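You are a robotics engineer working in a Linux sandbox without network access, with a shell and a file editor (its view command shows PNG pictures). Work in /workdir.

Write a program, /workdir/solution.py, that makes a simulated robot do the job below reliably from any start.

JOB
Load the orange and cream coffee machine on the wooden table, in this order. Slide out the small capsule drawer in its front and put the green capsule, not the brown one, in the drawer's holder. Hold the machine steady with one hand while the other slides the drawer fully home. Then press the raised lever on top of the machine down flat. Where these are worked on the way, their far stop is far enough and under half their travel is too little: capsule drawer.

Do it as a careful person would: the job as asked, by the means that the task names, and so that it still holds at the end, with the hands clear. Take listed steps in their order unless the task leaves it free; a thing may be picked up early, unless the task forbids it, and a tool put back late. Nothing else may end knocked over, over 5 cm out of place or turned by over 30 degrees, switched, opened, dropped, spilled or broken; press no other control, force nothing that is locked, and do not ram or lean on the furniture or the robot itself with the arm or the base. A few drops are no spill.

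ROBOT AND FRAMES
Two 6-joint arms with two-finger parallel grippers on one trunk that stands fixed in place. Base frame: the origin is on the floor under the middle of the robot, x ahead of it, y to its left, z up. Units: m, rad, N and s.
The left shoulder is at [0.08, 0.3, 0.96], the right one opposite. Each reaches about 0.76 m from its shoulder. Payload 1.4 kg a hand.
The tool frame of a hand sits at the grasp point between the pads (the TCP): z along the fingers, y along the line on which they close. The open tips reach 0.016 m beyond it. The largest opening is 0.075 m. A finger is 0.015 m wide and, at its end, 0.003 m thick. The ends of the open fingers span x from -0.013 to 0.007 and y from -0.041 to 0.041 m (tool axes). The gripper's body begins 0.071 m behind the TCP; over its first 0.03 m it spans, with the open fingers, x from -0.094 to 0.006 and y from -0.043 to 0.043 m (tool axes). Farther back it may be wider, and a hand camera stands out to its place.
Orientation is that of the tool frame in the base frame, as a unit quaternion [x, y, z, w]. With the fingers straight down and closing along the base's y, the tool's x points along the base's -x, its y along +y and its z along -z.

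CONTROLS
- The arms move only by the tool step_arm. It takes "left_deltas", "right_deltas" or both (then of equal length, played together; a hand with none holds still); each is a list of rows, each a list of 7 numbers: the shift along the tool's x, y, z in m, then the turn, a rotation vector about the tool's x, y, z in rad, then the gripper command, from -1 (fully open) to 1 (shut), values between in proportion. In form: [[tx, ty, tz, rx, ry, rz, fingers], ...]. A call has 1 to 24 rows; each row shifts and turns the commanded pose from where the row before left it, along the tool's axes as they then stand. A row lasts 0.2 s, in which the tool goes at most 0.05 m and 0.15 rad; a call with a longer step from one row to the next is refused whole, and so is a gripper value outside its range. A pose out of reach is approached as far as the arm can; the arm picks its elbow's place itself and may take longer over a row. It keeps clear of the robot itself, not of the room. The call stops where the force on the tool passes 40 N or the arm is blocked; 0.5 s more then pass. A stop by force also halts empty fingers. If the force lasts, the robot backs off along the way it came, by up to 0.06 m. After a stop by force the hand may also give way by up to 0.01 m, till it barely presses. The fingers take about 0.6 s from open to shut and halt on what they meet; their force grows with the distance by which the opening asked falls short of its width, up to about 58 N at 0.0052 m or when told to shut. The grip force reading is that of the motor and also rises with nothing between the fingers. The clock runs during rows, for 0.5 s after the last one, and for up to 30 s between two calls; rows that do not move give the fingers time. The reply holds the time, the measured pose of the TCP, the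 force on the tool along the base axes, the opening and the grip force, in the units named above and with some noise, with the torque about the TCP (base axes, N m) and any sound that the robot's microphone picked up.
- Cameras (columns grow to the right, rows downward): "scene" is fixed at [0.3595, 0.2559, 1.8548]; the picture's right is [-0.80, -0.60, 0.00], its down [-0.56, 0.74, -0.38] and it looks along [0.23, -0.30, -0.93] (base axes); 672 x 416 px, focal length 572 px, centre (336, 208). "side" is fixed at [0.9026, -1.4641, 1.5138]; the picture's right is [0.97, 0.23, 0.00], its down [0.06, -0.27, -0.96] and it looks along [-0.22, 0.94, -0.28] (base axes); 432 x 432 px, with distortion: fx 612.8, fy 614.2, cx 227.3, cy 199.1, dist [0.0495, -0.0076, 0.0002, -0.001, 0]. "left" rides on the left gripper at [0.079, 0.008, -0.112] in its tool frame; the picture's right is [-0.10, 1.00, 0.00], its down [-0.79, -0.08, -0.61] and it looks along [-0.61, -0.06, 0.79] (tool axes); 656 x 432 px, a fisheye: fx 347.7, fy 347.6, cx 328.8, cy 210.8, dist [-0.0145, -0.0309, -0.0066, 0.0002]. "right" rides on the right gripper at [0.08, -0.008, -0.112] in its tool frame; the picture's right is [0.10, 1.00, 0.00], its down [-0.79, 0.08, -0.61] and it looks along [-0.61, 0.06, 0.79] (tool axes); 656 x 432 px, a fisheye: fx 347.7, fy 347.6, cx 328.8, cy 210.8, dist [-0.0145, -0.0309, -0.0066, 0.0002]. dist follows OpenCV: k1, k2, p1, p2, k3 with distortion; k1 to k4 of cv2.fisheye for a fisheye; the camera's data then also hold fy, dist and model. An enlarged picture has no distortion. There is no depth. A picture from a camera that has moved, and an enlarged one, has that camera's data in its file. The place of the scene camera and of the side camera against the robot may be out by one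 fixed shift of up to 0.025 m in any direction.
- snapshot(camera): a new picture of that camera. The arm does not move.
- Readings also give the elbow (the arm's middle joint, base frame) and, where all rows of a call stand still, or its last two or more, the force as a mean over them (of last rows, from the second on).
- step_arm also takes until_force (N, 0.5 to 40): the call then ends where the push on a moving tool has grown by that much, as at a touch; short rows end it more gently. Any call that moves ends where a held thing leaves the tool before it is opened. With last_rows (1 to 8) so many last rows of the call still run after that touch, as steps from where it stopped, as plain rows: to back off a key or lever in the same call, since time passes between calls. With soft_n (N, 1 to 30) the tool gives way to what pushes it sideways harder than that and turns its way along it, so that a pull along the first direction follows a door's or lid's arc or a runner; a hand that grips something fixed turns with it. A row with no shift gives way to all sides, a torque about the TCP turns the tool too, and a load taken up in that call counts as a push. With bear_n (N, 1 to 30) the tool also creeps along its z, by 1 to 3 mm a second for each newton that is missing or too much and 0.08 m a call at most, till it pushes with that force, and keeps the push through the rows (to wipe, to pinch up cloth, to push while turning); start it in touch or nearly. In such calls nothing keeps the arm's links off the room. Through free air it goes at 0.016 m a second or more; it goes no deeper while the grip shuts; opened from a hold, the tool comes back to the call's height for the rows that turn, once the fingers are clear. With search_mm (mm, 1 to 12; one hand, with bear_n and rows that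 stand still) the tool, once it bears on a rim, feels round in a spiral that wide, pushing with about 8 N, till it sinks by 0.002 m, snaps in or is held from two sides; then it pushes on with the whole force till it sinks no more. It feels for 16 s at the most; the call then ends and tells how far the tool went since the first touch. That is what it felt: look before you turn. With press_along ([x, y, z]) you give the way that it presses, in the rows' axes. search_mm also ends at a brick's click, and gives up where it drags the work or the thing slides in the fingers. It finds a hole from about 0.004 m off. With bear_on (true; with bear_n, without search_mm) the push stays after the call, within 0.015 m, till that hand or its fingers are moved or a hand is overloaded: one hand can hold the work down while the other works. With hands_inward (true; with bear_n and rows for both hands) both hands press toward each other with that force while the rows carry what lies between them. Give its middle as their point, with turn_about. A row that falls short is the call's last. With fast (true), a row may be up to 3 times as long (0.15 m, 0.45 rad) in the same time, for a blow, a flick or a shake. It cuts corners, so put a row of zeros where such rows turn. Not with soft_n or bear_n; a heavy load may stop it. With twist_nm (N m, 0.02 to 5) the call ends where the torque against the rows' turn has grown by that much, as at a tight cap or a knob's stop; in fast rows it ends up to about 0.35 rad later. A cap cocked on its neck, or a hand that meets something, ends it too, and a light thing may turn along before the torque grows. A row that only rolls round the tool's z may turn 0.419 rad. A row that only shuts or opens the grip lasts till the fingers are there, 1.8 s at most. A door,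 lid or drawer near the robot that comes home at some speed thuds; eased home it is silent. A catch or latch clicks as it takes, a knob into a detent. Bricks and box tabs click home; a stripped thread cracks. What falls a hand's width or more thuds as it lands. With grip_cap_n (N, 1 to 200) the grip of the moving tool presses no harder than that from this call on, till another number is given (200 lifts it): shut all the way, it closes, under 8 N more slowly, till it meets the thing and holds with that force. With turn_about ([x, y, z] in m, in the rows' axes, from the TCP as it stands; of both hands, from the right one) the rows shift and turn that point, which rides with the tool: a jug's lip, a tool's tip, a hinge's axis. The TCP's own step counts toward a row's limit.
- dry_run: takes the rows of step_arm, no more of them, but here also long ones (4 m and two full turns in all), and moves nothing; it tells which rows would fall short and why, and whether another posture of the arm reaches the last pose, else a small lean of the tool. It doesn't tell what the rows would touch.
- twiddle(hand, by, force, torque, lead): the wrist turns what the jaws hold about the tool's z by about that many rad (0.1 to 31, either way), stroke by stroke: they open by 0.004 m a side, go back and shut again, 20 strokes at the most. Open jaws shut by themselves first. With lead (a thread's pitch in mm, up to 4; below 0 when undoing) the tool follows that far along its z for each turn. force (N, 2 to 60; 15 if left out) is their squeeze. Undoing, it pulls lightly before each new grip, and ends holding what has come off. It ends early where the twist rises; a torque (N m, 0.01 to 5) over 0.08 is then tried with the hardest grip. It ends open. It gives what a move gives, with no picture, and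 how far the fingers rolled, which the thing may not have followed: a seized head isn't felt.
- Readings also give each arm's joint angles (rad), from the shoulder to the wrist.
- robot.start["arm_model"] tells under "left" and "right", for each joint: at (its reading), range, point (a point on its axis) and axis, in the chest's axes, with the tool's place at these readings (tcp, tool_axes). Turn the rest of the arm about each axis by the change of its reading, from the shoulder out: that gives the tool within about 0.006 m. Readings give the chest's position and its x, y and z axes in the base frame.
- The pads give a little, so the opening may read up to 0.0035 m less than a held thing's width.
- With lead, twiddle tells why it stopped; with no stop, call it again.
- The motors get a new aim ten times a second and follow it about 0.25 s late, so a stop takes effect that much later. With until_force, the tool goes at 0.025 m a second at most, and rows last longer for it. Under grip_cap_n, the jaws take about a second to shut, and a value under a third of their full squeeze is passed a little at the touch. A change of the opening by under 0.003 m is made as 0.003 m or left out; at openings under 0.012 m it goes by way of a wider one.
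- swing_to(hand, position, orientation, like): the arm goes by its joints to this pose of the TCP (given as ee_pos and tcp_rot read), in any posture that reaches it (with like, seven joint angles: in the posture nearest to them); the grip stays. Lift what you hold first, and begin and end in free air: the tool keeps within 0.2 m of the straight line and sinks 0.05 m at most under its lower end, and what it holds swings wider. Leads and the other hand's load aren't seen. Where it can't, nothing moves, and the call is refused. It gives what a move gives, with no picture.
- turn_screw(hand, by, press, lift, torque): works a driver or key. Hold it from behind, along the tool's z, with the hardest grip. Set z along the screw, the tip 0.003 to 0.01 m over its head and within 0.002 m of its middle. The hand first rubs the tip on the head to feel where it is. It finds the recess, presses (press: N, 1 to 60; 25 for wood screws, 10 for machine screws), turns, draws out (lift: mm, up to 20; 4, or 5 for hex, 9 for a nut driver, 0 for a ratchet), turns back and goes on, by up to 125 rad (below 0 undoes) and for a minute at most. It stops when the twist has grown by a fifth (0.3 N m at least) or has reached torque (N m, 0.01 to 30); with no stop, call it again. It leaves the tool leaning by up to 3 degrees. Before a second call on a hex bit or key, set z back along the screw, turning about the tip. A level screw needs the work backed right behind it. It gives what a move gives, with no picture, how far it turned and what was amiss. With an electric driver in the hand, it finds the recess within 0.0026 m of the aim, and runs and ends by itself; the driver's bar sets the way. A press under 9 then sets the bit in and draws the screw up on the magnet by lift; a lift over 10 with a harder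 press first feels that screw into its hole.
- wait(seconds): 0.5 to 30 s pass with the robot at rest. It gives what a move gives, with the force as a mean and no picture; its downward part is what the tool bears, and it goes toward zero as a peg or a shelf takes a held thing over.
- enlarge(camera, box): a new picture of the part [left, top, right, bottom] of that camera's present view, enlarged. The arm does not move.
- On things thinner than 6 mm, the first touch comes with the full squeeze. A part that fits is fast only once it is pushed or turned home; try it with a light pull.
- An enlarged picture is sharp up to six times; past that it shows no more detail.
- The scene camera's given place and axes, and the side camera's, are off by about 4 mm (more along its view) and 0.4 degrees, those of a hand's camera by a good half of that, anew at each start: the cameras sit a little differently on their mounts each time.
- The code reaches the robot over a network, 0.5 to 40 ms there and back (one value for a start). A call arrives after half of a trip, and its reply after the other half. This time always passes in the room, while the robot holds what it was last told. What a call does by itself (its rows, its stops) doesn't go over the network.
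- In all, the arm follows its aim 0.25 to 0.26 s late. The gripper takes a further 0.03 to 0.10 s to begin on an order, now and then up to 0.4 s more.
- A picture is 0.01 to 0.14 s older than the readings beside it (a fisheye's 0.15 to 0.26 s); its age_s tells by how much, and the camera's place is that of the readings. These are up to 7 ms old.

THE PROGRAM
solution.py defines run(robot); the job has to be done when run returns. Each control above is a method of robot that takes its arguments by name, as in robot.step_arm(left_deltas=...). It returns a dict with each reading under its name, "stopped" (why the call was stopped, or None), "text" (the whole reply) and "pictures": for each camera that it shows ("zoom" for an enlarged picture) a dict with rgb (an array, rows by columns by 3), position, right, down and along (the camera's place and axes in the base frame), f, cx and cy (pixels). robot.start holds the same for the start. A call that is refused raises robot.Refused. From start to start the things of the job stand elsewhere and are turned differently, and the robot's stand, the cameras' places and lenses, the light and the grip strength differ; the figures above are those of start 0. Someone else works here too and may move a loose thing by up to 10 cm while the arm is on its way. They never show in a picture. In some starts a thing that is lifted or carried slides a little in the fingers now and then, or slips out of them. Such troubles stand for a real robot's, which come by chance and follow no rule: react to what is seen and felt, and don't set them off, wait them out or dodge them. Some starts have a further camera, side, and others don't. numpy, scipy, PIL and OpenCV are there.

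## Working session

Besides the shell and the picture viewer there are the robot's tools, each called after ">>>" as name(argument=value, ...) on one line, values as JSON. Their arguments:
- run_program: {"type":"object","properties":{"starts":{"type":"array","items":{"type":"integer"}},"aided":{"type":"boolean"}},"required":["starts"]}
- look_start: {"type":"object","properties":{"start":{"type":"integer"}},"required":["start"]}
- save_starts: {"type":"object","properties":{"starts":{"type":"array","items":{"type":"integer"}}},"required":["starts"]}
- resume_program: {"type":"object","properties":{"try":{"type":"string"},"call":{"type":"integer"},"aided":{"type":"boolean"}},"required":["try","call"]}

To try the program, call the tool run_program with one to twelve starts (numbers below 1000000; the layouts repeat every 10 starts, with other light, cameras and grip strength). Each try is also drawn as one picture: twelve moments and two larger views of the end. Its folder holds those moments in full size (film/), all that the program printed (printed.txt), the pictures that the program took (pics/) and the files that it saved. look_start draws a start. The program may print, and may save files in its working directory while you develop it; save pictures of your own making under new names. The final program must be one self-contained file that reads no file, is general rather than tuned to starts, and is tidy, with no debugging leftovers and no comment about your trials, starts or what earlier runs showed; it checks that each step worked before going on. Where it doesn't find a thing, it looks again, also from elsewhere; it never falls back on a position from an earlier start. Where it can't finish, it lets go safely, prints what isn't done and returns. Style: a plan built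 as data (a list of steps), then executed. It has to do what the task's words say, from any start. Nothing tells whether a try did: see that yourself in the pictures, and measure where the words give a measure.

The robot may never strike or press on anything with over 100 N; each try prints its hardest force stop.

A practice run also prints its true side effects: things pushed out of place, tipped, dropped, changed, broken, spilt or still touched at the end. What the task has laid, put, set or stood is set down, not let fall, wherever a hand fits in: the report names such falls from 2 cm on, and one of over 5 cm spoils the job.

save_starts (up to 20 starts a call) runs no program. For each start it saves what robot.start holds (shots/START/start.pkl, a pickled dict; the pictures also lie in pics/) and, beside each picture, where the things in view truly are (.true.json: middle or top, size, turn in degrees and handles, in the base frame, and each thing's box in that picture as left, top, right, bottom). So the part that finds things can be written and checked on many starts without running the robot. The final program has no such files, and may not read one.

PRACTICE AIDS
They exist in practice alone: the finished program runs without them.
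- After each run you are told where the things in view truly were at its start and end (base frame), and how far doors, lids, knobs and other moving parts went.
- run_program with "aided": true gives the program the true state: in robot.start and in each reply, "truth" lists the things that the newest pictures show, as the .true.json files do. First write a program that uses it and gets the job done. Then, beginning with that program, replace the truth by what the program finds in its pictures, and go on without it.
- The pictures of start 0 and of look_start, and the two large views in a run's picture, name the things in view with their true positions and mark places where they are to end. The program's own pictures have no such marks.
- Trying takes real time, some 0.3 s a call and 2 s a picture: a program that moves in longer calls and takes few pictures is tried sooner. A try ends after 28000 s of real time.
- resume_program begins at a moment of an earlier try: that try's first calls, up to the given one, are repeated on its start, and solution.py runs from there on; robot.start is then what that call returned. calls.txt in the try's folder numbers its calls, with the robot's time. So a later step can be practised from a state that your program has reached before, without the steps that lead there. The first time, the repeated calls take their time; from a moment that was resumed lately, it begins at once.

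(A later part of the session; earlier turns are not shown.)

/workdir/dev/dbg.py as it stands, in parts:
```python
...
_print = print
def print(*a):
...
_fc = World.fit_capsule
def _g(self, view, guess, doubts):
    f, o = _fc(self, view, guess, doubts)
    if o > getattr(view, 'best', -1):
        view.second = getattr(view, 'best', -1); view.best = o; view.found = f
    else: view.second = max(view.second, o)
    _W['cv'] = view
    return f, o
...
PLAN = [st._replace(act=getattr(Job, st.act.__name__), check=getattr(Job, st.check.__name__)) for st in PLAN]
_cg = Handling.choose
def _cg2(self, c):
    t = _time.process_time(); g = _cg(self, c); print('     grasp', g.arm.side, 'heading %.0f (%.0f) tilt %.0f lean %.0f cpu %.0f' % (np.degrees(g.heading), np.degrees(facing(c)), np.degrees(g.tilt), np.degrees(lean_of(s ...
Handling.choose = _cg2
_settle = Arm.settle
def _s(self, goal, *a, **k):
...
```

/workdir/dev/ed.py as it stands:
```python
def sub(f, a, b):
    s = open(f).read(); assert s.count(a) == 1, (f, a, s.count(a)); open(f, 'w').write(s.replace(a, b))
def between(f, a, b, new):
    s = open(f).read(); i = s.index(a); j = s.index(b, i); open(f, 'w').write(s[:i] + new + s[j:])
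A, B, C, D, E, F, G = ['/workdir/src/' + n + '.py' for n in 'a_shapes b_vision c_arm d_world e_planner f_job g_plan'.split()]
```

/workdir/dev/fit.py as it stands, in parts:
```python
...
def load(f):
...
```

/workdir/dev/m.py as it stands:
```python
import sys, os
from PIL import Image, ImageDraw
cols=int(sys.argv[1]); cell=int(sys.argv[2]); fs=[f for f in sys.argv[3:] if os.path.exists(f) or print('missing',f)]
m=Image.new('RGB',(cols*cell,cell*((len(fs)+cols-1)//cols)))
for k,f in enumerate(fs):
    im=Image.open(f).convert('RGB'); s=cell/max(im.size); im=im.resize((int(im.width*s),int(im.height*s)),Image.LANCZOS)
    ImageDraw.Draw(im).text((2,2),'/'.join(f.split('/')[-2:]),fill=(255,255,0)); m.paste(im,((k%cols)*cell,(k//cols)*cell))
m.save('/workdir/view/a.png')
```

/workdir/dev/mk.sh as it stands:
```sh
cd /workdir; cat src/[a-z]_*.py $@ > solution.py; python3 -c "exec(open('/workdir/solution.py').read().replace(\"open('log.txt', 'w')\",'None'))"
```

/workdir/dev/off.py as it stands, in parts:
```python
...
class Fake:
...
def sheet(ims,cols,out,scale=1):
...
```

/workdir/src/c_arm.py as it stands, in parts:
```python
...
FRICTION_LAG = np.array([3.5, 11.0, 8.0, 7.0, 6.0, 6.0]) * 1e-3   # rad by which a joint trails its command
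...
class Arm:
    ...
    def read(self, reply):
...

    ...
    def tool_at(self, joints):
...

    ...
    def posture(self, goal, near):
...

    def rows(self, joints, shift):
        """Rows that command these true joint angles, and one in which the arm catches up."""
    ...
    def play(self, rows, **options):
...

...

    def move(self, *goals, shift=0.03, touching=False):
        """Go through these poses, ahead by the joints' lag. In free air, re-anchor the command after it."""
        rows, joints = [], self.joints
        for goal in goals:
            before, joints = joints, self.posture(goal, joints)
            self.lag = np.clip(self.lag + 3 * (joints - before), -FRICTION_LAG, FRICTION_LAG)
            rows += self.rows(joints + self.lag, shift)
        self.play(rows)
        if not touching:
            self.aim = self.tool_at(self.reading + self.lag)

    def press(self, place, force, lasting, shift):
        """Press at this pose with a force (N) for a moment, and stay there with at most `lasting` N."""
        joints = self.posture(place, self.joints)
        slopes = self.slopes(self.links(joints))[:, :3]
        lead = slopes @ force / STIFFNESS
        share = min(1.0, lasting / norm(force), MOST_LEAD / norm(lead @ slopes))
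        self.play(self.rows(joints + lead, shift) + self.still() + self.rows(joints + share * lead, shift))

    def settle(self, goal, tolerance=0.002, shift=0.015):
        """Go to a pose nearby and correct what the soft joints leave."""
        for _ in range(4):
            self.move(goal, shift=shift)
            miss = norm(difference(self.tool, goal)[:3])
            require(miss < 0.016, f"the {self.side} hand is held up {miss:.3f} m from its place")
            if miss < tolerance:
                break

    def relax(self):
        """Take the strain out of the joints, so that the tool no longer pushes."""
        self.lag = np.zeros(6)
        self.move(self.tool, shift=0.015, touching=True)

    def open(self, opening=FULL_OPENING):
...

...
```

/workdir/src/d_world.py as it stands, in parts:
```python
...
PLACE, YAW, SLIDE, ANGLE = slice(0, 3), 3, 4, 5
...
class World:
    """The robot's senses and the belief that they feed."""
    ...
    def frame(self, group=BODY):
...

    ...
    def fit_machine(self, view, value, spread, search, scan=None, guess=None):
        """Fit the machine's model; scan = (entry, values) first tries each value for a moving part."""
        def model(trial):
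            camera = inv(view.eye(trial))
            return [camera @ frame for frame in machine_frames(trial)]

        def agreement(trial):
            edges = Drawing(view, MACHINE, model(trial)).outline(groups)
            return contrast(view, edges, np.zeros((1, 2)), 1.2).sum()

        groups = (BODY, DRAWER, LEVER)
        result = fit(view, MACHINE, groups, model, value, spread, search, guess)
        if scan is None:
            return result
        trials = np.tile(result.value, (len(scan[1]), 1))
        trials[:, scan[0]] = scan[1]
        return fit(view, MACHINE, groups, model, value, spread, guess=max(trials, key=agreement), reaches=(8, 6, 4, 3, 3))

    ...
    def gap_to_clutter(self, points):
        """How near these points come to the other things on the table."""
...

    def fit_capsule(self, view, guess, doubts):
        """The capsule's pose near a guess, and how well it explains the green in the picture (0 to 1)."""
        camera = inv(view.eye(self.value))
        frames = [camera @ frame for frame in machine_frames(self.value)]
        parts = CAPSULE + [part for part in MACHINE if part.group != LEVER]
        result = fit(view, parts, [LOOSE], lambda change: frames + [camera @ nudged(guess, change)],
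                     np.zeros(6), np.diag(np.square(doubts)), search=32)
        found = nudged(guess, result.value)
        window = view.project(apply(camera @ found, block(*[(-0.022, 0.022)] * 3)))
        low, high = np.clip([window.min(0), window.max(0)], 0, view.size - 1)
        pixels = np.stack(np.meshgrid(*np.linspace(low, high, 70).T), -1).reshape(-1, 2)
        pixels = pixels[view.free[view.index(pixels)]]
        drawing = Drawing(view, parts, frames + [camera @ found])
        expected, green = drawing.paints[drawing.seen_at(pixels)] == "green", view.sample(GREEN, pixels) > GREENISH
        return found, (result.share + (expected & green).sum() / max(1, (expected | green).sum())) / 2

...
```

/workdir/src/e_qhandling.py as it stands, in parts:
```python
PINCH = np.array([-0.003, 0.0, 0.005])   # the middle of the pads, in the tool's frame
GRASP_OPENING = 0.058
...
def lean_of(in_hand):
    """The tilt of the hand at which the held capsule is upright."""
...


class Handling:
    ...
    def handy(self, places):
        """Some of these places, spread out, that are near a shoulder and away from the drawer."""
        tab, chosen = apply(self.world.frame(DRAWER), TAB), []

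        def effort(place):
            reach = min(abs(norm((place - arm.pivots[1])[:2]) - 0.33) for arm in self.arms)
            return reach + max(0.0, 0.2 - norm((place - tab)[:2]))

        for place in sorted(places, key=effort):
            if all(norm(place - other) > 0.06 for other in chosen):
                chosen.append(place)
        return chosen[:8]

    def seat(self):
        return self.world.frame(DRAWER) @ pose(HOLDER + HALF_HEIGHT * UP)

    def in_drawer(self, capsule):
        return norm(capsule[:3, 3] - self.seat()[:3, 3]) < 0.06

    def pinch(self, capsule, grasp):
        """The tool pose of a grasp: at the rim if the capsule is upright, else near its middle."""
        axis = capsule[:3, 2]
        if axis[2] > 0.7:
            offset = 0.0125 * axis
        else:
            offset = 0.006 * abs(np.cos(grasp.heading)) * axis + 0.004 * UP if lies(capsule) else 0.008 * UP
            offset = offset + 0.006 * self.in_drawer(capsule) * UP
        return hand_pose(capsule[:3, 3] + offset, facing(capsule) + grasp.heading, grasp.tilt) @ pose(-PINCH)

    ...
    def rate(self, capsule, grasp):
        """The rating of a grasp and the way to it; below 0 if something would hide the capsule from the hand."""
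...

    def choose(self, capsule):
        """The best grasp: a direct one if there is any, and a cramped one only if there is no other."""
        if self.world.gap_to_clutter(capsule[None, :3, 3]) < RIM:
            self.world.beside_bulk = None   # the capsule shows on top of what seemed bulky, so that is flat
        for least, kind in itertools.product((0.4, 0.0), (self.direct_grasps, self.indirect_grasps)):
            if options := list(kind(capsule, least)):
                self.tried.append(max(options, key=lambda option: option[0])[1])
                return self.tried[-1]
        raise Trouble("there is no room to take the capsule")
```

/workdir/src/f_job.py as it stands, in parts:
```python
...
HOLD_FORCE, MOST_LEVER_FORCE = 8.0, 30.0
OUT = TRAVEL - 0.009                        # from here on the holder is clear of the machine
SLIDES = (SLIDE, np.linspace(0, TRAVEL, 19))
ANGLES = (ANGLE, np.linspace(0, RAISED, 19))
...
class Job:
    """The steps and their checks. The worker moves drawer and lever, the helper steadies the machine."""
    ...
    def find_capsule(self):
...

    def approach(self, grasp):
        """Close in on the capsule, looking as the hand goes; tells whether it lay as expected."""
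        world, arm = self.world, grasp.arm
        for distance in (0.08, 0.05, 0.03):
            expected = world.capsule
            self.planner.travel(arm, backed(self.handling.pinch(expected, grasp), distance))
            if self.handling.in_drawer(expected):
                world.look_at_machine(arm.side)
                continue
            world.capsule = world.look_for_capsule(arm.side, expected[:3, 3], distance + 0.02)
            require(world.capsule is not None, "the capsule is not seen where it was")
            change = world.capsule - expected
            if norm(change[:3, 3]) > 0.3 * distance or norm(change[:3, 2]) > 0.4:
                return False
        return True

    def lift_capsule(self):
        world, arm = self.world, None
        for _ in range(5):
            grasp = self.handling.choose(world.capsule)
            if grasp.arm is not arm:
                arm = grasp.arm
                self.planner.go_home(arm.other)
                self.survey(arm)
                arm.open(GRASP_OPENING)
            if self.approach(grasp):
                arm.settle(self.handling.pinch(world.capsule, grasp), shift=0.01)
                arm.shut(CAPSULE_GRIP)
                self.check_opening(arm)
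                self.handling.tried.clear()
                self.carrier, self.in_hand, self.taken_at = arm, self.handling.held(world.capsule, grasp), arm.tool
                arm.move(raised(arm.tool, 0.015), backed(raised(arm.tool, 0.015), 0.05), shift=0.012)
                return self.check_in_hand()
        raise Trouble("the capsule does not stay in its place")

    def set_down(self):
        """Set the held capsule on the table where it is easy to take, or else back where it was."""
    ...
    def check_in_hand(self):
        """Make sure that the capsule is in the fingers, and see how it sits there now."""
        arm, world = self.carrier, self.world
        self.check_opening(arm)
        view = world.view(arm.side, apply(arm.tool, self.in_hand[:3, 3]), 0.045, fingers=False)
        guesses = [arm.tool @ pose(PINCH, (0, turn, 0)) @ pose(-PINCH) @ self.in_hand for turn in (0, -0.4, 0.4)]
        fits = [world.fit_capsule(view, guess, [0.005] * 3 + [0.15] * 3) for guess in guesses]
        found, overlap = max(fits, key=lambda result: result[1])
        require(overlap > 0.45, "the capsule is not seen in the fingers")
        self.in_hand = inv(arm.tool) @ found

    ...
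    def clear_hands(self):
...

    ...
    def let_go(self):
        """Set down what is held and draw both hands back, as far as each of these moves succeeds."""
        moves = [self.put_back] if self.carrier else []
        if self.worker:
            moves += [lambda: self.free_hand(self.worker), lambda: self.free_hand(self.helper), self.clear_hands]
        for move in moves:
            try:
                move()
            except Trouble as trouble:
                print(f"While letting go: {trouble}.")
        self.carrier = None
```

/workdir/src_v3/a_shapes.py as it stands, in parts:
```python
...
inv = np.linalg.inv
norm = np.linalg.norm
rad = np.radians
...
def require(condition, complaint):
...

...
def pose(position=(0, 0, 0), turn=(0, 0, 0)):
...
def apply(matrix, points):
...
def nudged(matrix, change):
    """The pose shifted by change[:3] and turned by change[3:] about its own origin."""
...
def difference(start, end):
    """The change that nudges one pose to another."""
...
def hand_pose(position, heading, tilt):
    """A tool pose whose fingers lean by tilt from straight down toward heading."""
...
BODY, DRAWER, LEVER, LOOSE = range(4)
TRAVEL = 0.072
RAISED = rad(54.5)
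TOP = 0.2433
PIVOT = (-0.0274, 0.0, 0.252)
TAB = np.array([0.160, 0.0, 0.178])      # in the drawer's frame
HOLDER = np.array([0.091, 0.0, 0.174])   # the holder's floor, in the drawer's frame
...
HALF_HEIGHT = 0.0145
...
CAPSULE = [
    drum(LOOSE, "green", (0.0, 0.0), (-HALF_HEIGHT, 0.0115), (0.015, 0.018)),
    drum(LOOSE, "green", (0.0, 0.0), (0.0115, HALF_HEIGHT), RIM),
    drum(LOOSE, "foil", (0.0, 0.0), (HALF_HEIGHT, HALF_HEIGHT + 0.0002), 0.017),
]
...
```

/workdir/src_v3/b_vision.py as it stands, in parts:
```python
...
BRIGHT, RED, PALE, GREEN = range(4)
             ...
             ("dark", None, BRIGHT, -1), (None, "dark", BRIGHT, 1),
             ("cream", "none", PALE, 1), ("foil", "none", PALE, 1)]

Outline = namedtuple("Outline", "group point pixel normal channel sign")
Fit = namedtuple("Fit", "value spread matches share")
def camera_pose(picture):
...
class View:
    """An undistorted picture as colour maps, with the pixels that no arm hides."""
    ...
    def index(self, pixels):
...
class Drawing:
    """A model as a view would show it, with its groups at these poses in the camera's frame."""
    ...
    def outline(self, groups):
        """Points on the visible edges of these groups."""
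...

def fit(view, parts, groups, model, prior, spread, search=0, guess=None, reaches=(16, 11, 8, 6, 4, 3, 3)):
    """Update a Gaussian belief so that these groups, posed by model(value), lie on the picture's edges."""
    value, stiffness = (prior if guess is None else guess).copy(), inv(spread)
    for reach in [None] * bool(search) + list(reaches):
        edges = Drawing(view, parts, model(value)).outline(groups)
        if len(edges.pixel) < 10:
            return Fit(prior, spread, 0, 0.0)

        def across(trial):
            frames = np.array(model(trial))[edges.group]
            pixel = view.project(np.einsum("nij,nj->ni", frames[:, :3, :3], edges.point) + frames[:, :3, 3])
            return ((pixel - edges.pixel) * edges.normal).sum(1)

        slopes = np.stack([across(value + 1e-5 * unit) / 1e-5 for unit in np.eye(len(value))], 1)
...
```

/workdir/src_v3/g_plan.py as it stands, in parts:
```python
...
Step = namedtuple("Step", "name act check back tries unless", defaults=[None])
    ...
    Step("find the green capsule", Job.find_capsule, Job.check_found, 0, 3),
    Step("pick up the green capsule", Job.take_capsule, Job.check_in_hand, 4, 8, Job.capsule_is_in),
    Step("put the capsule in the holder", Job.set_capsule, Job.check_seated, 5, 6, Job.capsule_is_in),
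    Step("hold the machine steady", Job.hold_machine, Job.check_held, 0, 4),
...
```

View /workdir/view/a.png

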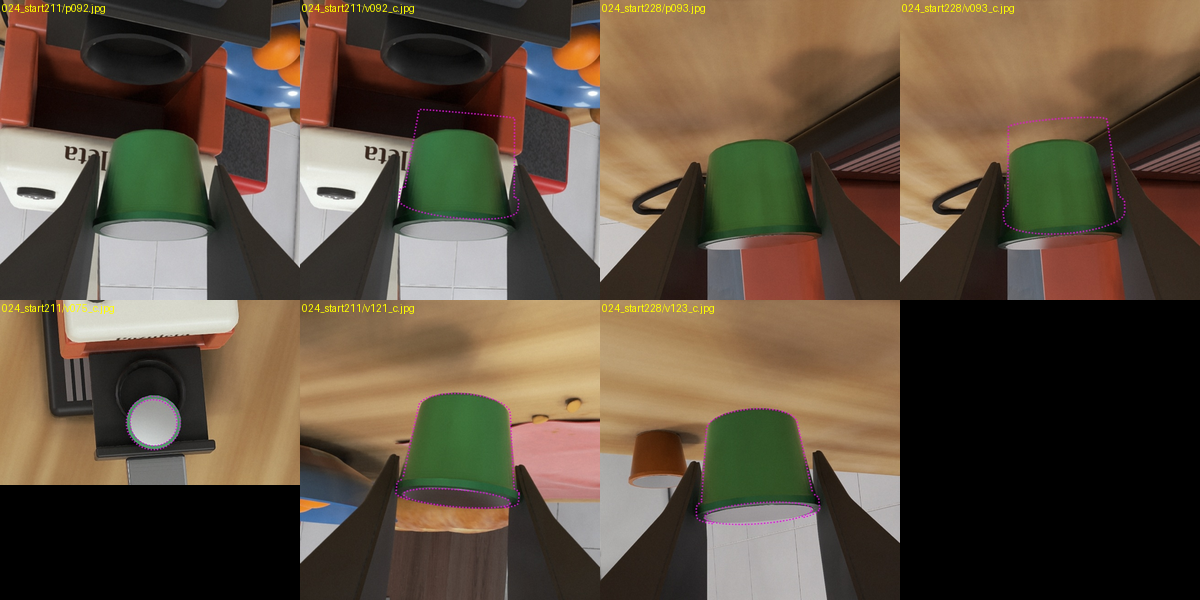

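```bash
cd /workdir; python3 - <<'E'
exec(open('dev/ed.py').read())
sub(D,"def fit_capsule(self, view, guess, doubts):","def fit_capsule(self, view, guess, doubts, search=32):")
sub(D,"np.diag(np.square(doubts)), search=32)","np.diag(np.square(doubts)), search)")
sub(F,"fits = [world.fit_capsule(view, guess, [0.005] * 3 + [0.15] * 3) for guess in guesses]","fits = [world.fit_capsule(view, guess, [0.008] * 3 + [0.2] * 3, search=120) for guess in guesses]")
sub('dev/dbg.py',"def _g(self, view, guess, doubts):\n    f, o = _fc(self, view, guess, doubts)","def _g(self, view, guess, doubts, **k):\n    f, o = _fc(self, view, guess, doubts, **k)")
E
cat > dev/t12.py <<'E'
exec(open('/workdir/dev/off.py').read())
import re, multiprocessing as mp
def one(d):
    L=open(d+'/log.txt').read(); ns=[int(x) for x in re.findall(r'#(\d+) pic [lr].*\n.*capsule overlap.*\n +in hand',L)]
    S=[s for s in pickle.load(open(d+'/fits.pkl','rb')) if s[0]=='c' and s[1] in ns][::2]; out=[]
    R=Fake(0); w=World(R); w.value[:3]=(50,0,-50); rng=np.random.default_rng(1)
    for _,n,pic,free,fr,_ in S:
        side=re.search(r'#%d pic (\w+)'%n,L)[1]; v=View(pic); v.free=np.unpackbits(free)[:v.free.size].reshape(v.free.shape).astype(bool)
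        eye=camera_pose(pic); v.eye=lambda value:eye
        # tool in this picture's frame
        cap=eye@fr[3]; ih=re.search(r'#%d pic.*\n.*\n +in hand \[(.*?)\] \[(.*?)\]'%n,L)
        tool=eye@inv(w.arms[side].mount); tool[:3,3]=cap[:3,3]-tool[:3,:3]@(np.array(ih[1].split(),float)/1e3)
        def look(in_hand,search,doubts):
            gs=[tool@pose(PINCH,(0,t,0))@pose(-PINCH)@in_hand for t in (0,-0.4,0.4)]
            return max((w.fit_capsule(v,g,doubts,search) for g in gs),key=lambda r:r[1])
        ref,o0=look(inv(tool)@cap,120,[0.008]*3+[0.2]*3)
        for k in range(3):
            a=rng.uniform(0,6.28); g=nudged(inv(tool)@ref,np.r_[0.012*np.cos(a),0,0.012*np.sin(a),0,rng.uniform(-.4,.4),0]); row=[o0]
            for s,db in ((32,[0.005]*3+[0.15]*3),(120,[0.008]*3+[0.2]*3)):
                f,o=look(g,s,db); row+=[o,norm(f[:3,3]-ref[:3,3])*1e3,np.degrees(norm(f[:3,2]-ref[:3,2]))]
            out.append(row)
    return out
if __name__=='__main__':
    r=np.array(sum(mp.Pool().map(one,sorted(glob.glob('/workdir/runs/02[134]_start*'))),[]))
    print(len(r),'ref overlap',np.percentile(r[:,0],[0,10,50]))
    for k in (1,4): print('overlap',np.percentile(r[:,k],[0,10,50]),'mm',np.percentile(r[:,k+1],[50,90,97,100]),'deg',np.percentile(r[:,k+2],[50,90,97,100]))
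E
time python3 dev/t12.py
```

```text
117 ref overlap [0.601 0.607 0.655]
overlap [0.233 0.344 0.541] mm [ 8.045 11.415 12.948 15.391] deg [ 9.109 42.529 43.888 48.317]
overlap [0.497 0.551 0.645] mm [ 3.276  9.957 11.495 14.858] deg [ 3.018 10.282 13.956 30.451]
real	0m36.398s
user	1m8.304s
sys	0m1.805s
```

```bash
cd /workdir; python3 - <<'E'
s=open('dev/t12.py').read()
s=s.replace('''            gs=[tool@pose(PINCH,(0,t,0))@pose(-PINCH)@in_hand for t in (0,-0.4,0.4)]
            return max((w.fit_capsule(v,g,doubts,search) for g in gs),key=lambda r:r[1])
''','''            gs=[tool@pose(PINCH,(0,t,0))@pose(-PINCH)@in_hand for t in (0,-0.4,0.4)]
            b=max((w.fit_capsule(v,g,doubts,120) for g in gs),key=lambda r:r[1])
            for _ in range(search):
                along=(b[0][:3,3]-eye[:3,3])/norm(b[0][:3,3]-eye[:3,3])
                b=max([b]+[w.fit_capsule(v,pose(along*k)@b[0],doubts) for k in (-0.008,0,0.008)],key=lambda r:r[1])
            return b
''').replace("look(inv(tool)@cap,120,","look(inv(tool)@cap,2,").replace("((32,[0.005]*3+[0.15]*3),(120,[0.008]*3+[0.2]*3))","((1,[0.008]*3+[0.2]*3),(2,[0.008]*3+[0.2]*3))").replace("row=[o0]","row=[o0]; dd=norm(ref[:3,3]-cap[:3,3])*1e3").replace("out.append(row)","out.append(row+[dd])")
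s+="    print('ref vs logged',np.percentile(r[:,-1],[50,90,100]))\n"
open('dev/t12.py','w').write(s)
E
time python3 dev/t12.py
```

```text
117 ref overlap [0.62  0.629 0.678]
overlap [0.574 0.623 0.666] mm [ 0.319  6.101  8.707 12.627] deg [ 0.41   6.08   8.562 20.971]
overlap [0.574 0.63  0.672] mm [ 0.305  5.319  8.555 12.627] deg [ 0.267  5.609  8.557 20.971]
ref vs logged [ 0.594  6.222 13.888]
real	1m27.200s
user	2m36.796s
sys	0m2.586s
```

```bash
cd /workdir; cat > dev/t13.py <<'E'
exec(open('/workdir/dev/off.py').read())
import re, multiprocessing as mp
def one(d):
    L=open(d+'/log.txt').read(); ns=[int(x) for x in re.findall(r'#(\d+) pic [lr].*\n.*capsule overlap.*\n +in hand',L)]
    S=[s for s in pickle.load(open(d+'/fits.pkl','rb')) if s[0]=='c' and s[1] in ns][::2]; out=[]
    R=Fake(0); w=World(R); w.value[:3]=(50,0,-50); rng=np.random.default_rng(1)
    for _,n,pic,free,fr,_ in S:
        v=View(pic); v.free=np.unpackbits(free)[:v.free.size].reshape(v.free.shape).astype(bool)
        eye=camera_pose(pic); v.eye=lambda value:eye; cap=eye@fr[3]; along=(cap[:3,3]-eye[:3,3])/norm(cap[:3,3]-eye[:3,3])
        fs=[w.fit_capsule(v,pose(along*k)@cap,[0.008]*3+[0.2]*3,60) for k in (-0.012,-0.006,0,0.006,0.012)]
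        dep=[(f[:3,3]-cap[:3,3])@along*1e3 for f,o in fs]; ims=[]
        for k in (np.argmin(dep),np.argmax(dep)):
            im=pic['rgb'].copy()
            for p in Drawing(v,CAPSULE,[np.eye(4)]*3+[inv(eye)@fs[k][0]]).outline([3]).pixel: cv2.circle(im,tuple(int(x) for x in p*16),24,(255,0,255),-1,cv2.LINE_AA,4)
            h=im.shape[0]; im=cv2.resize(im[h//6:-h//6,h//6:-h//6],(300,300),interpolation=cv2.INTER_AREA); cv2.putText(im,'%.1f o%.2f'%(dep[k],fs[k][1]),(3,20),0,0.6,(255,255,0),2); ims.append(im)
        out.append((np.round(dep,1),np.round([o for f,o in fs],2),ims))
    return out
if __name__=='__main__':
    r=sum(mp.Pool().map(one,sorted(glob.glob('/workdir/runs/02[14]_start*'))),[])
    for x in r[:14]: print(x[0],x[1])
    r.sort(key=lambda x:-np.ptp(x[0])); sheet(sum([x[2] for x in r[:4]],[]),4,'/workdir/view/a.png')
E
python3 dev/t13.py
```

```text
[-14.1  -4.9   0.    4.9   5. ] [0.49 0.59 0.64 0.66 0.66]
[-11.5  -5.5  -4.5   0.1   4.6] [0.52 0.61 0.61 0.61 0.65]
[-8.  -1.9 -0.6 -0.1  0.5] [0.59 0.62 0.6  0.61 0.63]
[-9.4 -1.2 -2.4  0.   1.3] [0.58 0.65 0.6  0.62 0.61]
[-10.3  -0.   -0.    0.    0. ] [0.57 0.68 0.7  0.7  0.7 ]
[-11.1  -2.8  -1.5   4.1   9.9] [0.53 0.61 0.63 0.63 0.58]
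[-11.1  -4.4  -0.8  -0.2  10.6] [0.53 0.63 0.64 0.63 0.51]
[-9.  -5.3 -0.   0.6  7.7] [0.64 0.6  0.62 0.61 0.52]
[-10.6  -3.4  -1.6  -1.5   7.4] [0.61 0.65 0.65 0.65 0.58]
[-10.1   0.3   0.3   0.4   0.4] [0.56 0.69 0.68 0.68 0.69]
[-9.  -0.1 -0.   0.1  0.1] [0.57 0.68 0.69 0.7  0.7 ]
[-12.   -7.3  -0.2  -0.1   4.6] [0.49 0.6  0.61 0.62 0.62]
[-15.8  -4.4   0.1   0.3   1.9] [0.53 0.63 0.65 0.66 0.62]
[-12.   -0.6  -0.5  -0.1  -0. ] [0.54 0.71 0.7  0.72 0.73]
```

View /workdir/view/a.png

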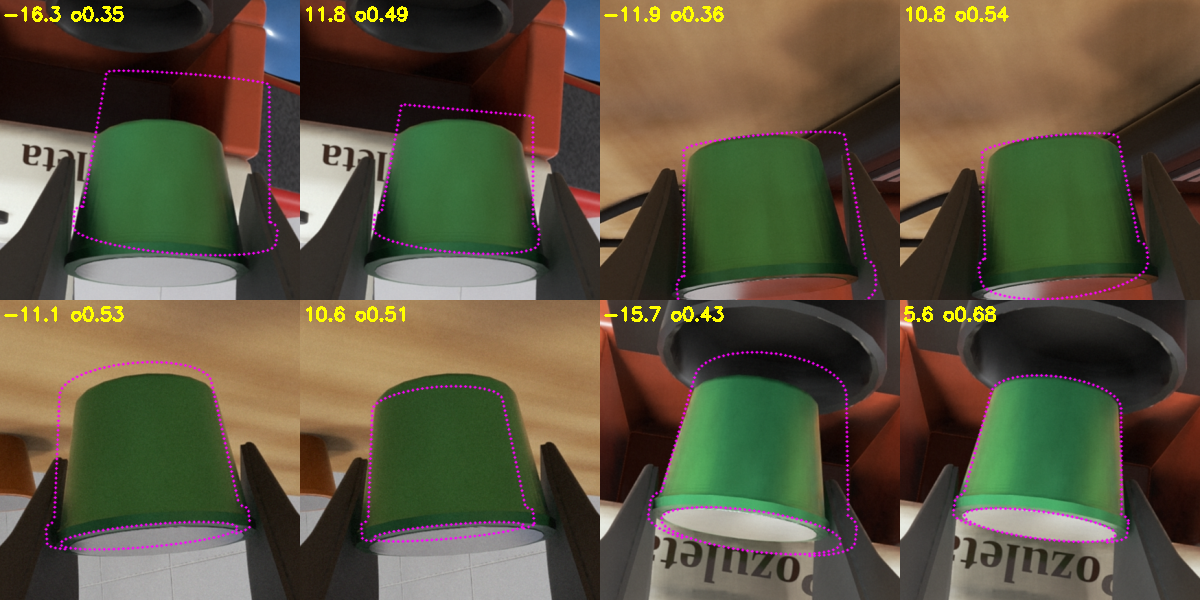

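```bash
cd /workdir; cat > dev/t12.py <<'E'
exec(open('/workdir/dev/off.py').read())
import re, multiprocessing as mp
_fit=fit; RE=[None]
def fit(*a,**k): return _fit(*a,**{**k,'reaches':RE[0]})
CONF=[(1,120,(48,34,24,16,11,8,6,4,3)),(0.5,60,(16,11,8,6,4,3,3)),(0.5,60,(32,23,16,11,8,6,4,3,3)),(0.35,40,(23,16,11,8,6,4,3,3))]
def one(d):
    L=open(d+'/log.txt').read(); ns=[int(x) for x in re.findall(r'#(\d+) pic [lr].*\n.*capsule overlap.*\n +in hand',L)]
    S=[s for s in pickle.load(open(d+'/fits.pkl','rb')) if s[0]=='c' and s[1] in ns][::2]; out=[]
    R=Fake(0); w=World(R); w.value[:3]=(50,0,-50)
    for _,n,pic0,free,fr,_ in S:
        side=re.search(r'#%d pic (\w+)'%n,L)[1]; eye=camera_pose(pic0)
        cap=eye@fr[3]; ih=re.search(r'#%d pic.*\n.*\n +in hand \[(.*?)\] \[(.*?)\]'%n,L)
        tool=eye@inv(w.arms[side].mount); tool[:3,3]=cap[:3,3]-tool[:3,:3]@(np.array(ih[1].split(),float)/1e3); rows=[]
        for k,search,RE[0] in CONF:
            rng=np.random.default_rng(n)
            pic=dict(pic0,rgb=cv2.resize(pic0['rgb'],None,fx=k,fy=k,interpolation=cv2.INTER_AREA),f=pic0['f']*k,cx=pic0['cx']*k,cy=pic0['cy']*k); v=View(pic); v.eye=lambda value:eye
            def look(in_hand):
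                gs=[tool@pose(PINCH,(0,t,0))@pose(-PINCH)@in_hand for t in (0,-0.4,0.4)]
                return max((w.fit_capsule(v,g,[0.008]*3+[0.2]*3,search) for g in gs),key=lambda r:r[1])
            ref,o0=look(inv(tool)@look(inv(tool)@cap)[0]); row=[]
            for _ in range(3):
                a=rng.uniform(0,6.28); f,o=look(nudged(inv(tool)@ref,np.r_[0.012*np.cos(a),0,0.012*np.sin(a),0,rng.uniform(-.4,.4),0]))
                row.append([o,norm(f[:3,3]-ref[:3,3])*1e3,np.degrees(norm(f[:3,2]-ref[:3,2])),(ref[:3,3]-cap[:3,3])@eye[:3,2]*1e3])
            rows.append(row)
        out.append(rows)
    return out
if __name__=='__main__':
    r=np.array(sum(mp.Pool().map(one,sorted(glob.glob('/workdir/runs/02[134]_start*'))),[]))
    for k,c in enumerate(CONF):
        x=r[:,k].reshape(-1,4); print(c,'\n  overlap',np.percentile(x[:,0],[0,10,50]),'mm',np.percentile(x[:,1],[50,90,97,100]),'deg',np.percentile(x[:,2],[50,90,97,100]),'vs logged',np.percentile(x[:,3],[10,50,90]))
E
time python3 dev/t12.py
```

```text
(1, 120, (48, 34, 24, 16, 11, 8, 6, 4, 3)) 
  overlap [0.562 0.609 0.652] mm [ 0.384  5.538  8.712 11.355] deg [ 0.371  6.34   8.802 10.705] vs logged [-0.839  0.14   4.885]
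(0.5, 60, (16, 11, 8, 6, 4, 3, 3)) 
  overlap [0.574 0.649 0.715] mm [ 1.098  9.119 13.607 16.592] deg [ 1.346  9.652 12.254 14.619] vs logged [-1.944  0.022  2.384]
(0.5, 60, (32, 23, 16, 11, 8, 6, 4, 3, 3)) 
  overlap [0.575 0.654 0.722] mm [ 0.757  7.013 10.809 14.283] deg [ 0.815  7.502 11.319 17.562] vs logged [-2.206  0.132  2.814]
(0.35, 40, (23, 16, 11, 8, 6, 4, 3, 3)) 
  overlap [0.624 0.658 0.731] mm [ 2.908 10.128 11.525 15.033] deg [ 3.568 10.868 15.743 25.172] vs logged [-1.187 -0.062  1.706]
real	1m30.596s
user	2m47.729s
sys	0m2.345s
```

```bash
cd /workdir; python3 - <<'E'
s=open('dev/t12.py').read()
s=s.replace("CONF=[(1,120,(48,34,24,16,11,8,6,4,3)),(0.5,60,(16,11,8,6,4,3,3)),(0.5,60,(32,23,16,11,8,6,4,3,3)),(0.35,40,(23,16,11,8,6,4,3,3))]",
"CONF=[(1,32,(16,11,8,6,4,3,3),.005,.15),(1,120,(16,11,8,6,4,3,3),.005,.15),(1,120,(32,23,16,11,8,6,4,3,3),.005,.15),(1,120,(32,32,23,23,16,16,16,11,11,8,8,6,4,3),.02,.3),(1,120,(32,32,23,23,16,16,16,11,11,8,8,6,4,3),.005,.15)]")
s=s.replace("for k,search,RE[0] in CONF","for k,search,RE[0],d1,d2 in CONF").replace("[0.008]*3+[0.2]*3","[d1]*3+[d2]*3")
s=s.replace("a=rng.uniform(0,6.28); f,o=look(nudged(inv(tool)@ref,np.r_[0.012*np.cos(a),0,0.012*np.sin(a),0,rng.uniform(-.4,.4),0]))","a=rng.uniform(-1,1,2)*(0.012,0.004); f,o=look(nudged(inv(tool)@ref,np.r_[a[0]*.707-a[1]*.707,0,a[0]*.707+a[1]*.707,0,rng.uniform(-.3,.3),0]))")
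open('dev/t12.py','w').write(s)
E
time python3 dev/t12.py
```

```text
(1, 32, (16, 11, 8, 6, 4, 3, 3), 0.005, 0.15) 
  overlap [0.245 0.405 0.609] mm [ 3.375  9.971 12.761 13.713] deg [ 3.867 21.117 25.282 34.065] vs logged [-1.818  0.002  0.87 ]
(1, 120, (16, 11, 8, 6, 4, 3, 3), 0.005, 0.15) 
  overlap [0.513 0.596 0.649] mm [1.233 5.06  7.091 8.813] deg [ 1.324  6.934 10.825 12.568] vs logged [-1.818  0.002  0.87 ]
(1, 120, (32, 23, 16, 11, 8, 6, 4, 3, 3), 0.005, 0.15) 
  overlap [0.585 0.611 0.657] mm [ 0.457  5.079  7.667 10.118] deg [ 0.486  5.758  8.161 11.839] vs logged [-1.155 -0.038  1.514]
(1, 120, (32, 32, 23, 23, 16, 16, 16, 11, 11, 8, 8, 6, 4, 3), 0.02, 0.3) 
  overlap [0.602 0.621 0.657] mm [0.155 4.026 6.241 9.417] deg [0.203 4.171 6.639 7.92 ] vs logged [-1.863  0.074  5.152]
(1, 120, (32, 32, 23, 23, 16, 16, 16, 11, 11, 8, 8, 6, 4, 3), 0.005, 0.15) 
  overlap [0.578 0.614 0.652] mm [0.522 5.069 7.788 9.993] deg [0.518 5.302 7.628 9.208] vs logged [-1.647  0.043  4.187]
real	2m38.822s
user	5m2.641s
sys	0m6.592s
```

```bash
cd /workdir; python3 - <<'E'
exec(open('dev/ed.py').read())
sub(B,"guess=None, reaches=(16, 11, 8, 6, 4, 3, 3)):","guess=None, reaches=REACHES):")
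sub(B,'''Outline = namedtuple(''','''REACHES = (16, 11, 8, 6, 4, 3, 3)   # how far edges are sought in each round of a fit, in pixels

Outline = namedtuple(''')
sub(B,'''("foil", "none", PALE, 1)]

REACHES''','''("foil", "none", PALE, 1)]
REACHES''')
sub(D,"reaches=(8, 6, 4, 3, 3))","reaches=REACHES[2:])")
sub(D,"def fit_capsule(self, view, guess, doubts, search=32):","def fit_capsule(self, view, guess, doubts, search=32, reaches=REACHES):")
sub(D,"np.diag(np.square(doubts)), search)","np.diag(np.square(doubts)), search, reaches=reaches)")
sub(F,"fits = [world.fit_capsule(view, guess, [0.008] * 3 + [0.2] * 3, search=120) for guess in guesses]","doubts = [0.005] * 3 + [0.15] * 3\n        fits = [world.fit_capsule(view, guess, doubts, search=120, reaches=(32, 23, *REACHES)) for guess in guesses]")
between(C,'    def move(self, *goals','    def press(','''    def move(self, *goals, shift=0.03, touching=False, allowance=1.0):
        """Go through these poses, allowing for the joints' lag. In free air, re-anchor the command after it."""
        rows, joints = [], self.joints
        for goal in goals:
            before, joints = joints, self.posture(goal, joints)
            lag = np.clip(self.lag + 3 * (joints - before), -FRICTION_LAG, FRICTION_LAG)
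            rows += self.rows(joints + self.lag + allowance * (lag - self.lag), shift)
            self.lag = lag
        self.play(rows)
        if not touching:
            self.aim = self.tool_at(self.reading + self.lag)

''')
between(C,'    def settle(','    def relax(','''    def settle(self, goal, tolerance=0.002, shift=0.015):
        """Go to a pose nearby and correct what the soft joints leave, more gently after an overshoot."""
        allowance, miss = 1.0, difference(self.tool, goal)[:3]
        for _ in range(5):
            self.move(goal, shift=shift, allowance=allowance)
            before, miss = miss, difference(self.tool, goal)[:3]
            require(norm(miss) < 0.016, f"the {self.side} hand is held up {norm(miss):.3f} m from its place")
            if norm(miss) < tolerance:
                break
            if miss @ before < 0:
                allowance *= 0.7

''')
E
grep -n "^> find_capsule" runs/024_start239/log.txt | head; sed -n '/dropped on purpose/,$p' runs/024_start239/log.txt | grep -v "machine fit\|machine REfit\|pic scene$" | cut -c1-140 | sed -n 14,42p;  python3 dev/m.py 5 250 $(for n in $(sed -n '/dropped on purpose/,$p' runs/024_start239/log.txt | grep -o "#[0-9]* pic [lr]" | head -5 | tr -dc '0-9\n'); do printf "runs/024_start239/p%03d.jpg " $n; done)
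```

```text
67:> find_capsule
126:> find_capsule
167:> find_capsule
208:> find_capsule
> clear_hands
> release_machine
> overview 
> clear_hands
> find_capsule
> clear_hands
  #77 t100.3 l n10  uvz [378.9 -60.6 154.1] F(uvz) [ 2.5 -1.4 -0.7] w 0.0749  
  #78 pic left
  #79 t103.0 l n10  uvz [ 417.3 -304.7  234.1] F(uvz) [ 0.3  0.3 -1.8] w 0.0749  
  #80 t106.6 l n15  uvz [403.5   2.4 160.5] F(uvz) [-2.6  1.1  0.2] w 0.0749  
  #81 pic left
  #82 t110.5 l n15  uvz [ 418.1 -306.9  236.7] F(uvz) [ 4.3  1.6 -4. ] w 0.0749  
  #83 t114.6 r n17  uvz [361.7  15.7 156.9] F(uvz) [ 0.8  5.4 -2. ] w 0.0749  
  #84 pic right
  #85 t118.7 r n17  uvz [213.8 435.5 233.7] F(uvz) [ 2.5 -0.3 -1.4] w 0.0749  
  #86 t120.9 r n8  uvz [238.5 263.4 158.9] F(uvz) [ 3.4  2.6 -0.8] w 0.0749  
  #87 pic right
  #88 t123.2 r n8  uvz [208.3 435.9 240.3] F(uvz) [-3.8 -1.8  3.9] w 0.0749  
  #89 t125.7 l n9  uvz [ 265.  -166.5  157.4] F(uvz) [ 5.2 -1.4 -2.7] w 0.0749  
  #90 pic left
  #91 t128.1 l n9  uvz [ 412.9 -306.7  241.4] F(uvz) [-3.   0.2  1.6] w 0.0749  
!! find_capsule the green capsule is not to be seen
Could not find the green capsule: the green capsule is not to be seen.
> let_go
  #92 t129.0 l n2  uvz [ 413.3 -306.6  240.4] F(uvz) [0.4 0.3 0. ] w 0.0749  
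  #93 t130.0 r n2  uvz [208.2 434.8 238.5] F(uvz) [ 1.2 -0.4 -2.1] w 0.0749  
> clear_hands
> find_machine
> overview 
```

View /workdir/view/a.png

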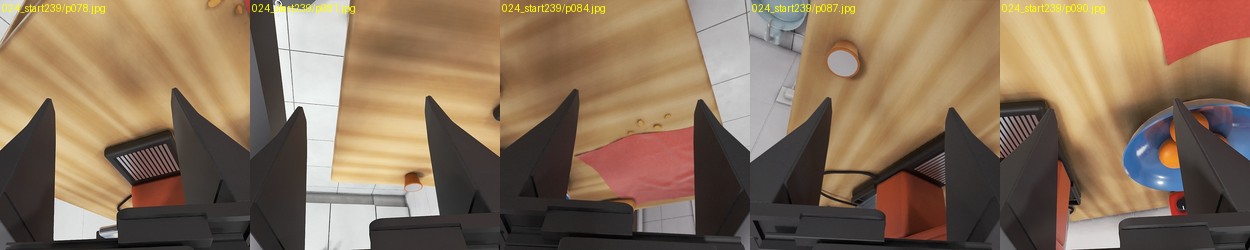

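```bash
cd /workdir; python3 - <<'E'
exec(open('dev/ed.py').read())
Q='/workdir/src/e_qhandling.py'
sub(Q,"tab, chosen = apply(self.world.frame(DRAWER), TAB), []","tab, chosen = apply(self.world.frame(), TAB + (TRAVEL, 0, 0)), []")
between(Q,'    def seat(self):','    def pinch(','''    def seat(self):
        """The capsule's pose in the holder of the open drawer."""
        return self.world.frame() @ pose(HOLDER + (max(self.world.value[SLIDE], OUT), 0, HALF_HEIGHT))

    def in_drawer(self, capsule):
        return norm(capsule[:3, 3] - self.seat()[:3, 3]) < 0.06

    def under_drawer(self, capsule):
        x, y, z = apply(inv(self.seat()), capsule[:3, 3])
        return -0.02 < x < 0.09 and abs(y) < 0.07 and z < -0.1

''')
s=open(Q).read(); s=s[:s.index('    def choose(self')]+'''    def choose(self, capsule):
        """The best grasp: a direct one if there is any, and a cramped one only if there is no other; or None."""
        if self.world.gap_to_clutter(capsule[None, :3, 3]) == 0:
            self.world.beside_bulk = None   # the capsule shows on top of what seemed bulky, so that is flat
        for least, kind in itertools.product((0.4, 0.0), (self.direct_grasps, self.indirect_grasps)):
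            if options := list(kind(capsule, least)):
                return max(options, key=lambda option: option[0])[1]
        return None
'''
open(Q,'w').write(s)
sub(F,"OUT = TRAVEL - 0.009                        # from here on the holder is clear of the machine\n","")
sub(A,"TRAVEL = 0.072\n","TRAVEL = 0.072\nOUT = TRAVEL - 0.009                     # from here on the holder is clear of the machine\n")
sub(F,'''            grasp = self.handling.choose(world.capsule)
''','''            grasp = self.handling.choose(world.capsule)
            require(grasp, "there is no room to take the capsule")
            self.handling.tried.append(grasp)
''')
sub(F,'''    def approach(self, grasp):''','''    def capsule_is_free(self):
        return not self.handling.under_drawer(self.world.capsule) or self.handling.choose(self.world.capsule)

    def free_capsule(self):
        """Push the drawer out of the way, move the capsule from under it, and pull the drawer out again."""
        for action in (self.hold_machine, self.shut_drawer, self.release_machine,
                       self.find_capsule, self.lift_capsule, self.set_down,
                       self.hold_machine, self.open_drawer, self.release_machine, self.find_capsule):
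            action()

    def approach(self, grasp):''')
sub(G,'''    Step("pick up the green capsule", Job.take_capsule, Job.check_in_hand, 4, 8, Job.capsule_is_in),
    Step("put the capsule in the holder", Job.set_capsule, Job.check_seated, 5, 6, Job.capsule_is_in),''','''    Step("get the capsule out from under the drawer", Job.free_capsule, Job.check_drawer_out, 4, 3, Job.capsule_is_free),
    Step("pick up the green capsule", Job.take_capsule, Job.check_in_hand, 5, 8, Job.capsule_is_in),
    Step("put the capsule in the holder", Job.set_capsule, Job.check_seated, 6, 6, Job.capsule_is_in),''')
sub(G,"except Trouble as trouble:","except (Trouble, ValueError, cv2.error) as trouble:")
sub(F,"            except Trouble as trouble:","            except (Trouble, ValueError, cv2.error) as trouble:")
sub('dev/dbg.py',"t = _time.process_time(); g = _cg(self, c); print(","t = _time.process_time(); g = _cg(self, c)\n    if g is None: print('     no grasp'); return g\n    print(")
E
cat > dev/under.py <<'E'
# development only: before the job, stand the capsule where the open drawer will cover it
_fm0 = PLAN[0].act
_placed = []
def find_machine(self):
    _fm0(self)
    if not _placed:
        _placed.append(1)
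        self.find_capsule(); self.lift_capsule(); arm = self.carrier
        place = apply(self.world.frame(), (0.192, 0.0, 0.017))
        tools = [hand_pose((0, 0, 0), self.world.heading + s, lean_of(self.in_hand)) for s in rad([0, -20, 20, -40, 40, -60, 60])]
        for t in tools: t[:3, 3] = place - t[:3, :3] @ self.in_hand[:3, 3]
        self.taken_at = max(tools, key=lambda t: self.planner.rate(arm, [t], GRASP_OPENING))
        self.handling.setting_down = lambda *a: None
        self.set_down(); self.clear_hands(); _print('placed')
PLAN[0] = PLAN[0]._replace(act=find_machine)
E
sh dev/mk.sh dev/dbg.py dev/under.py
```

```text
(no output)
```

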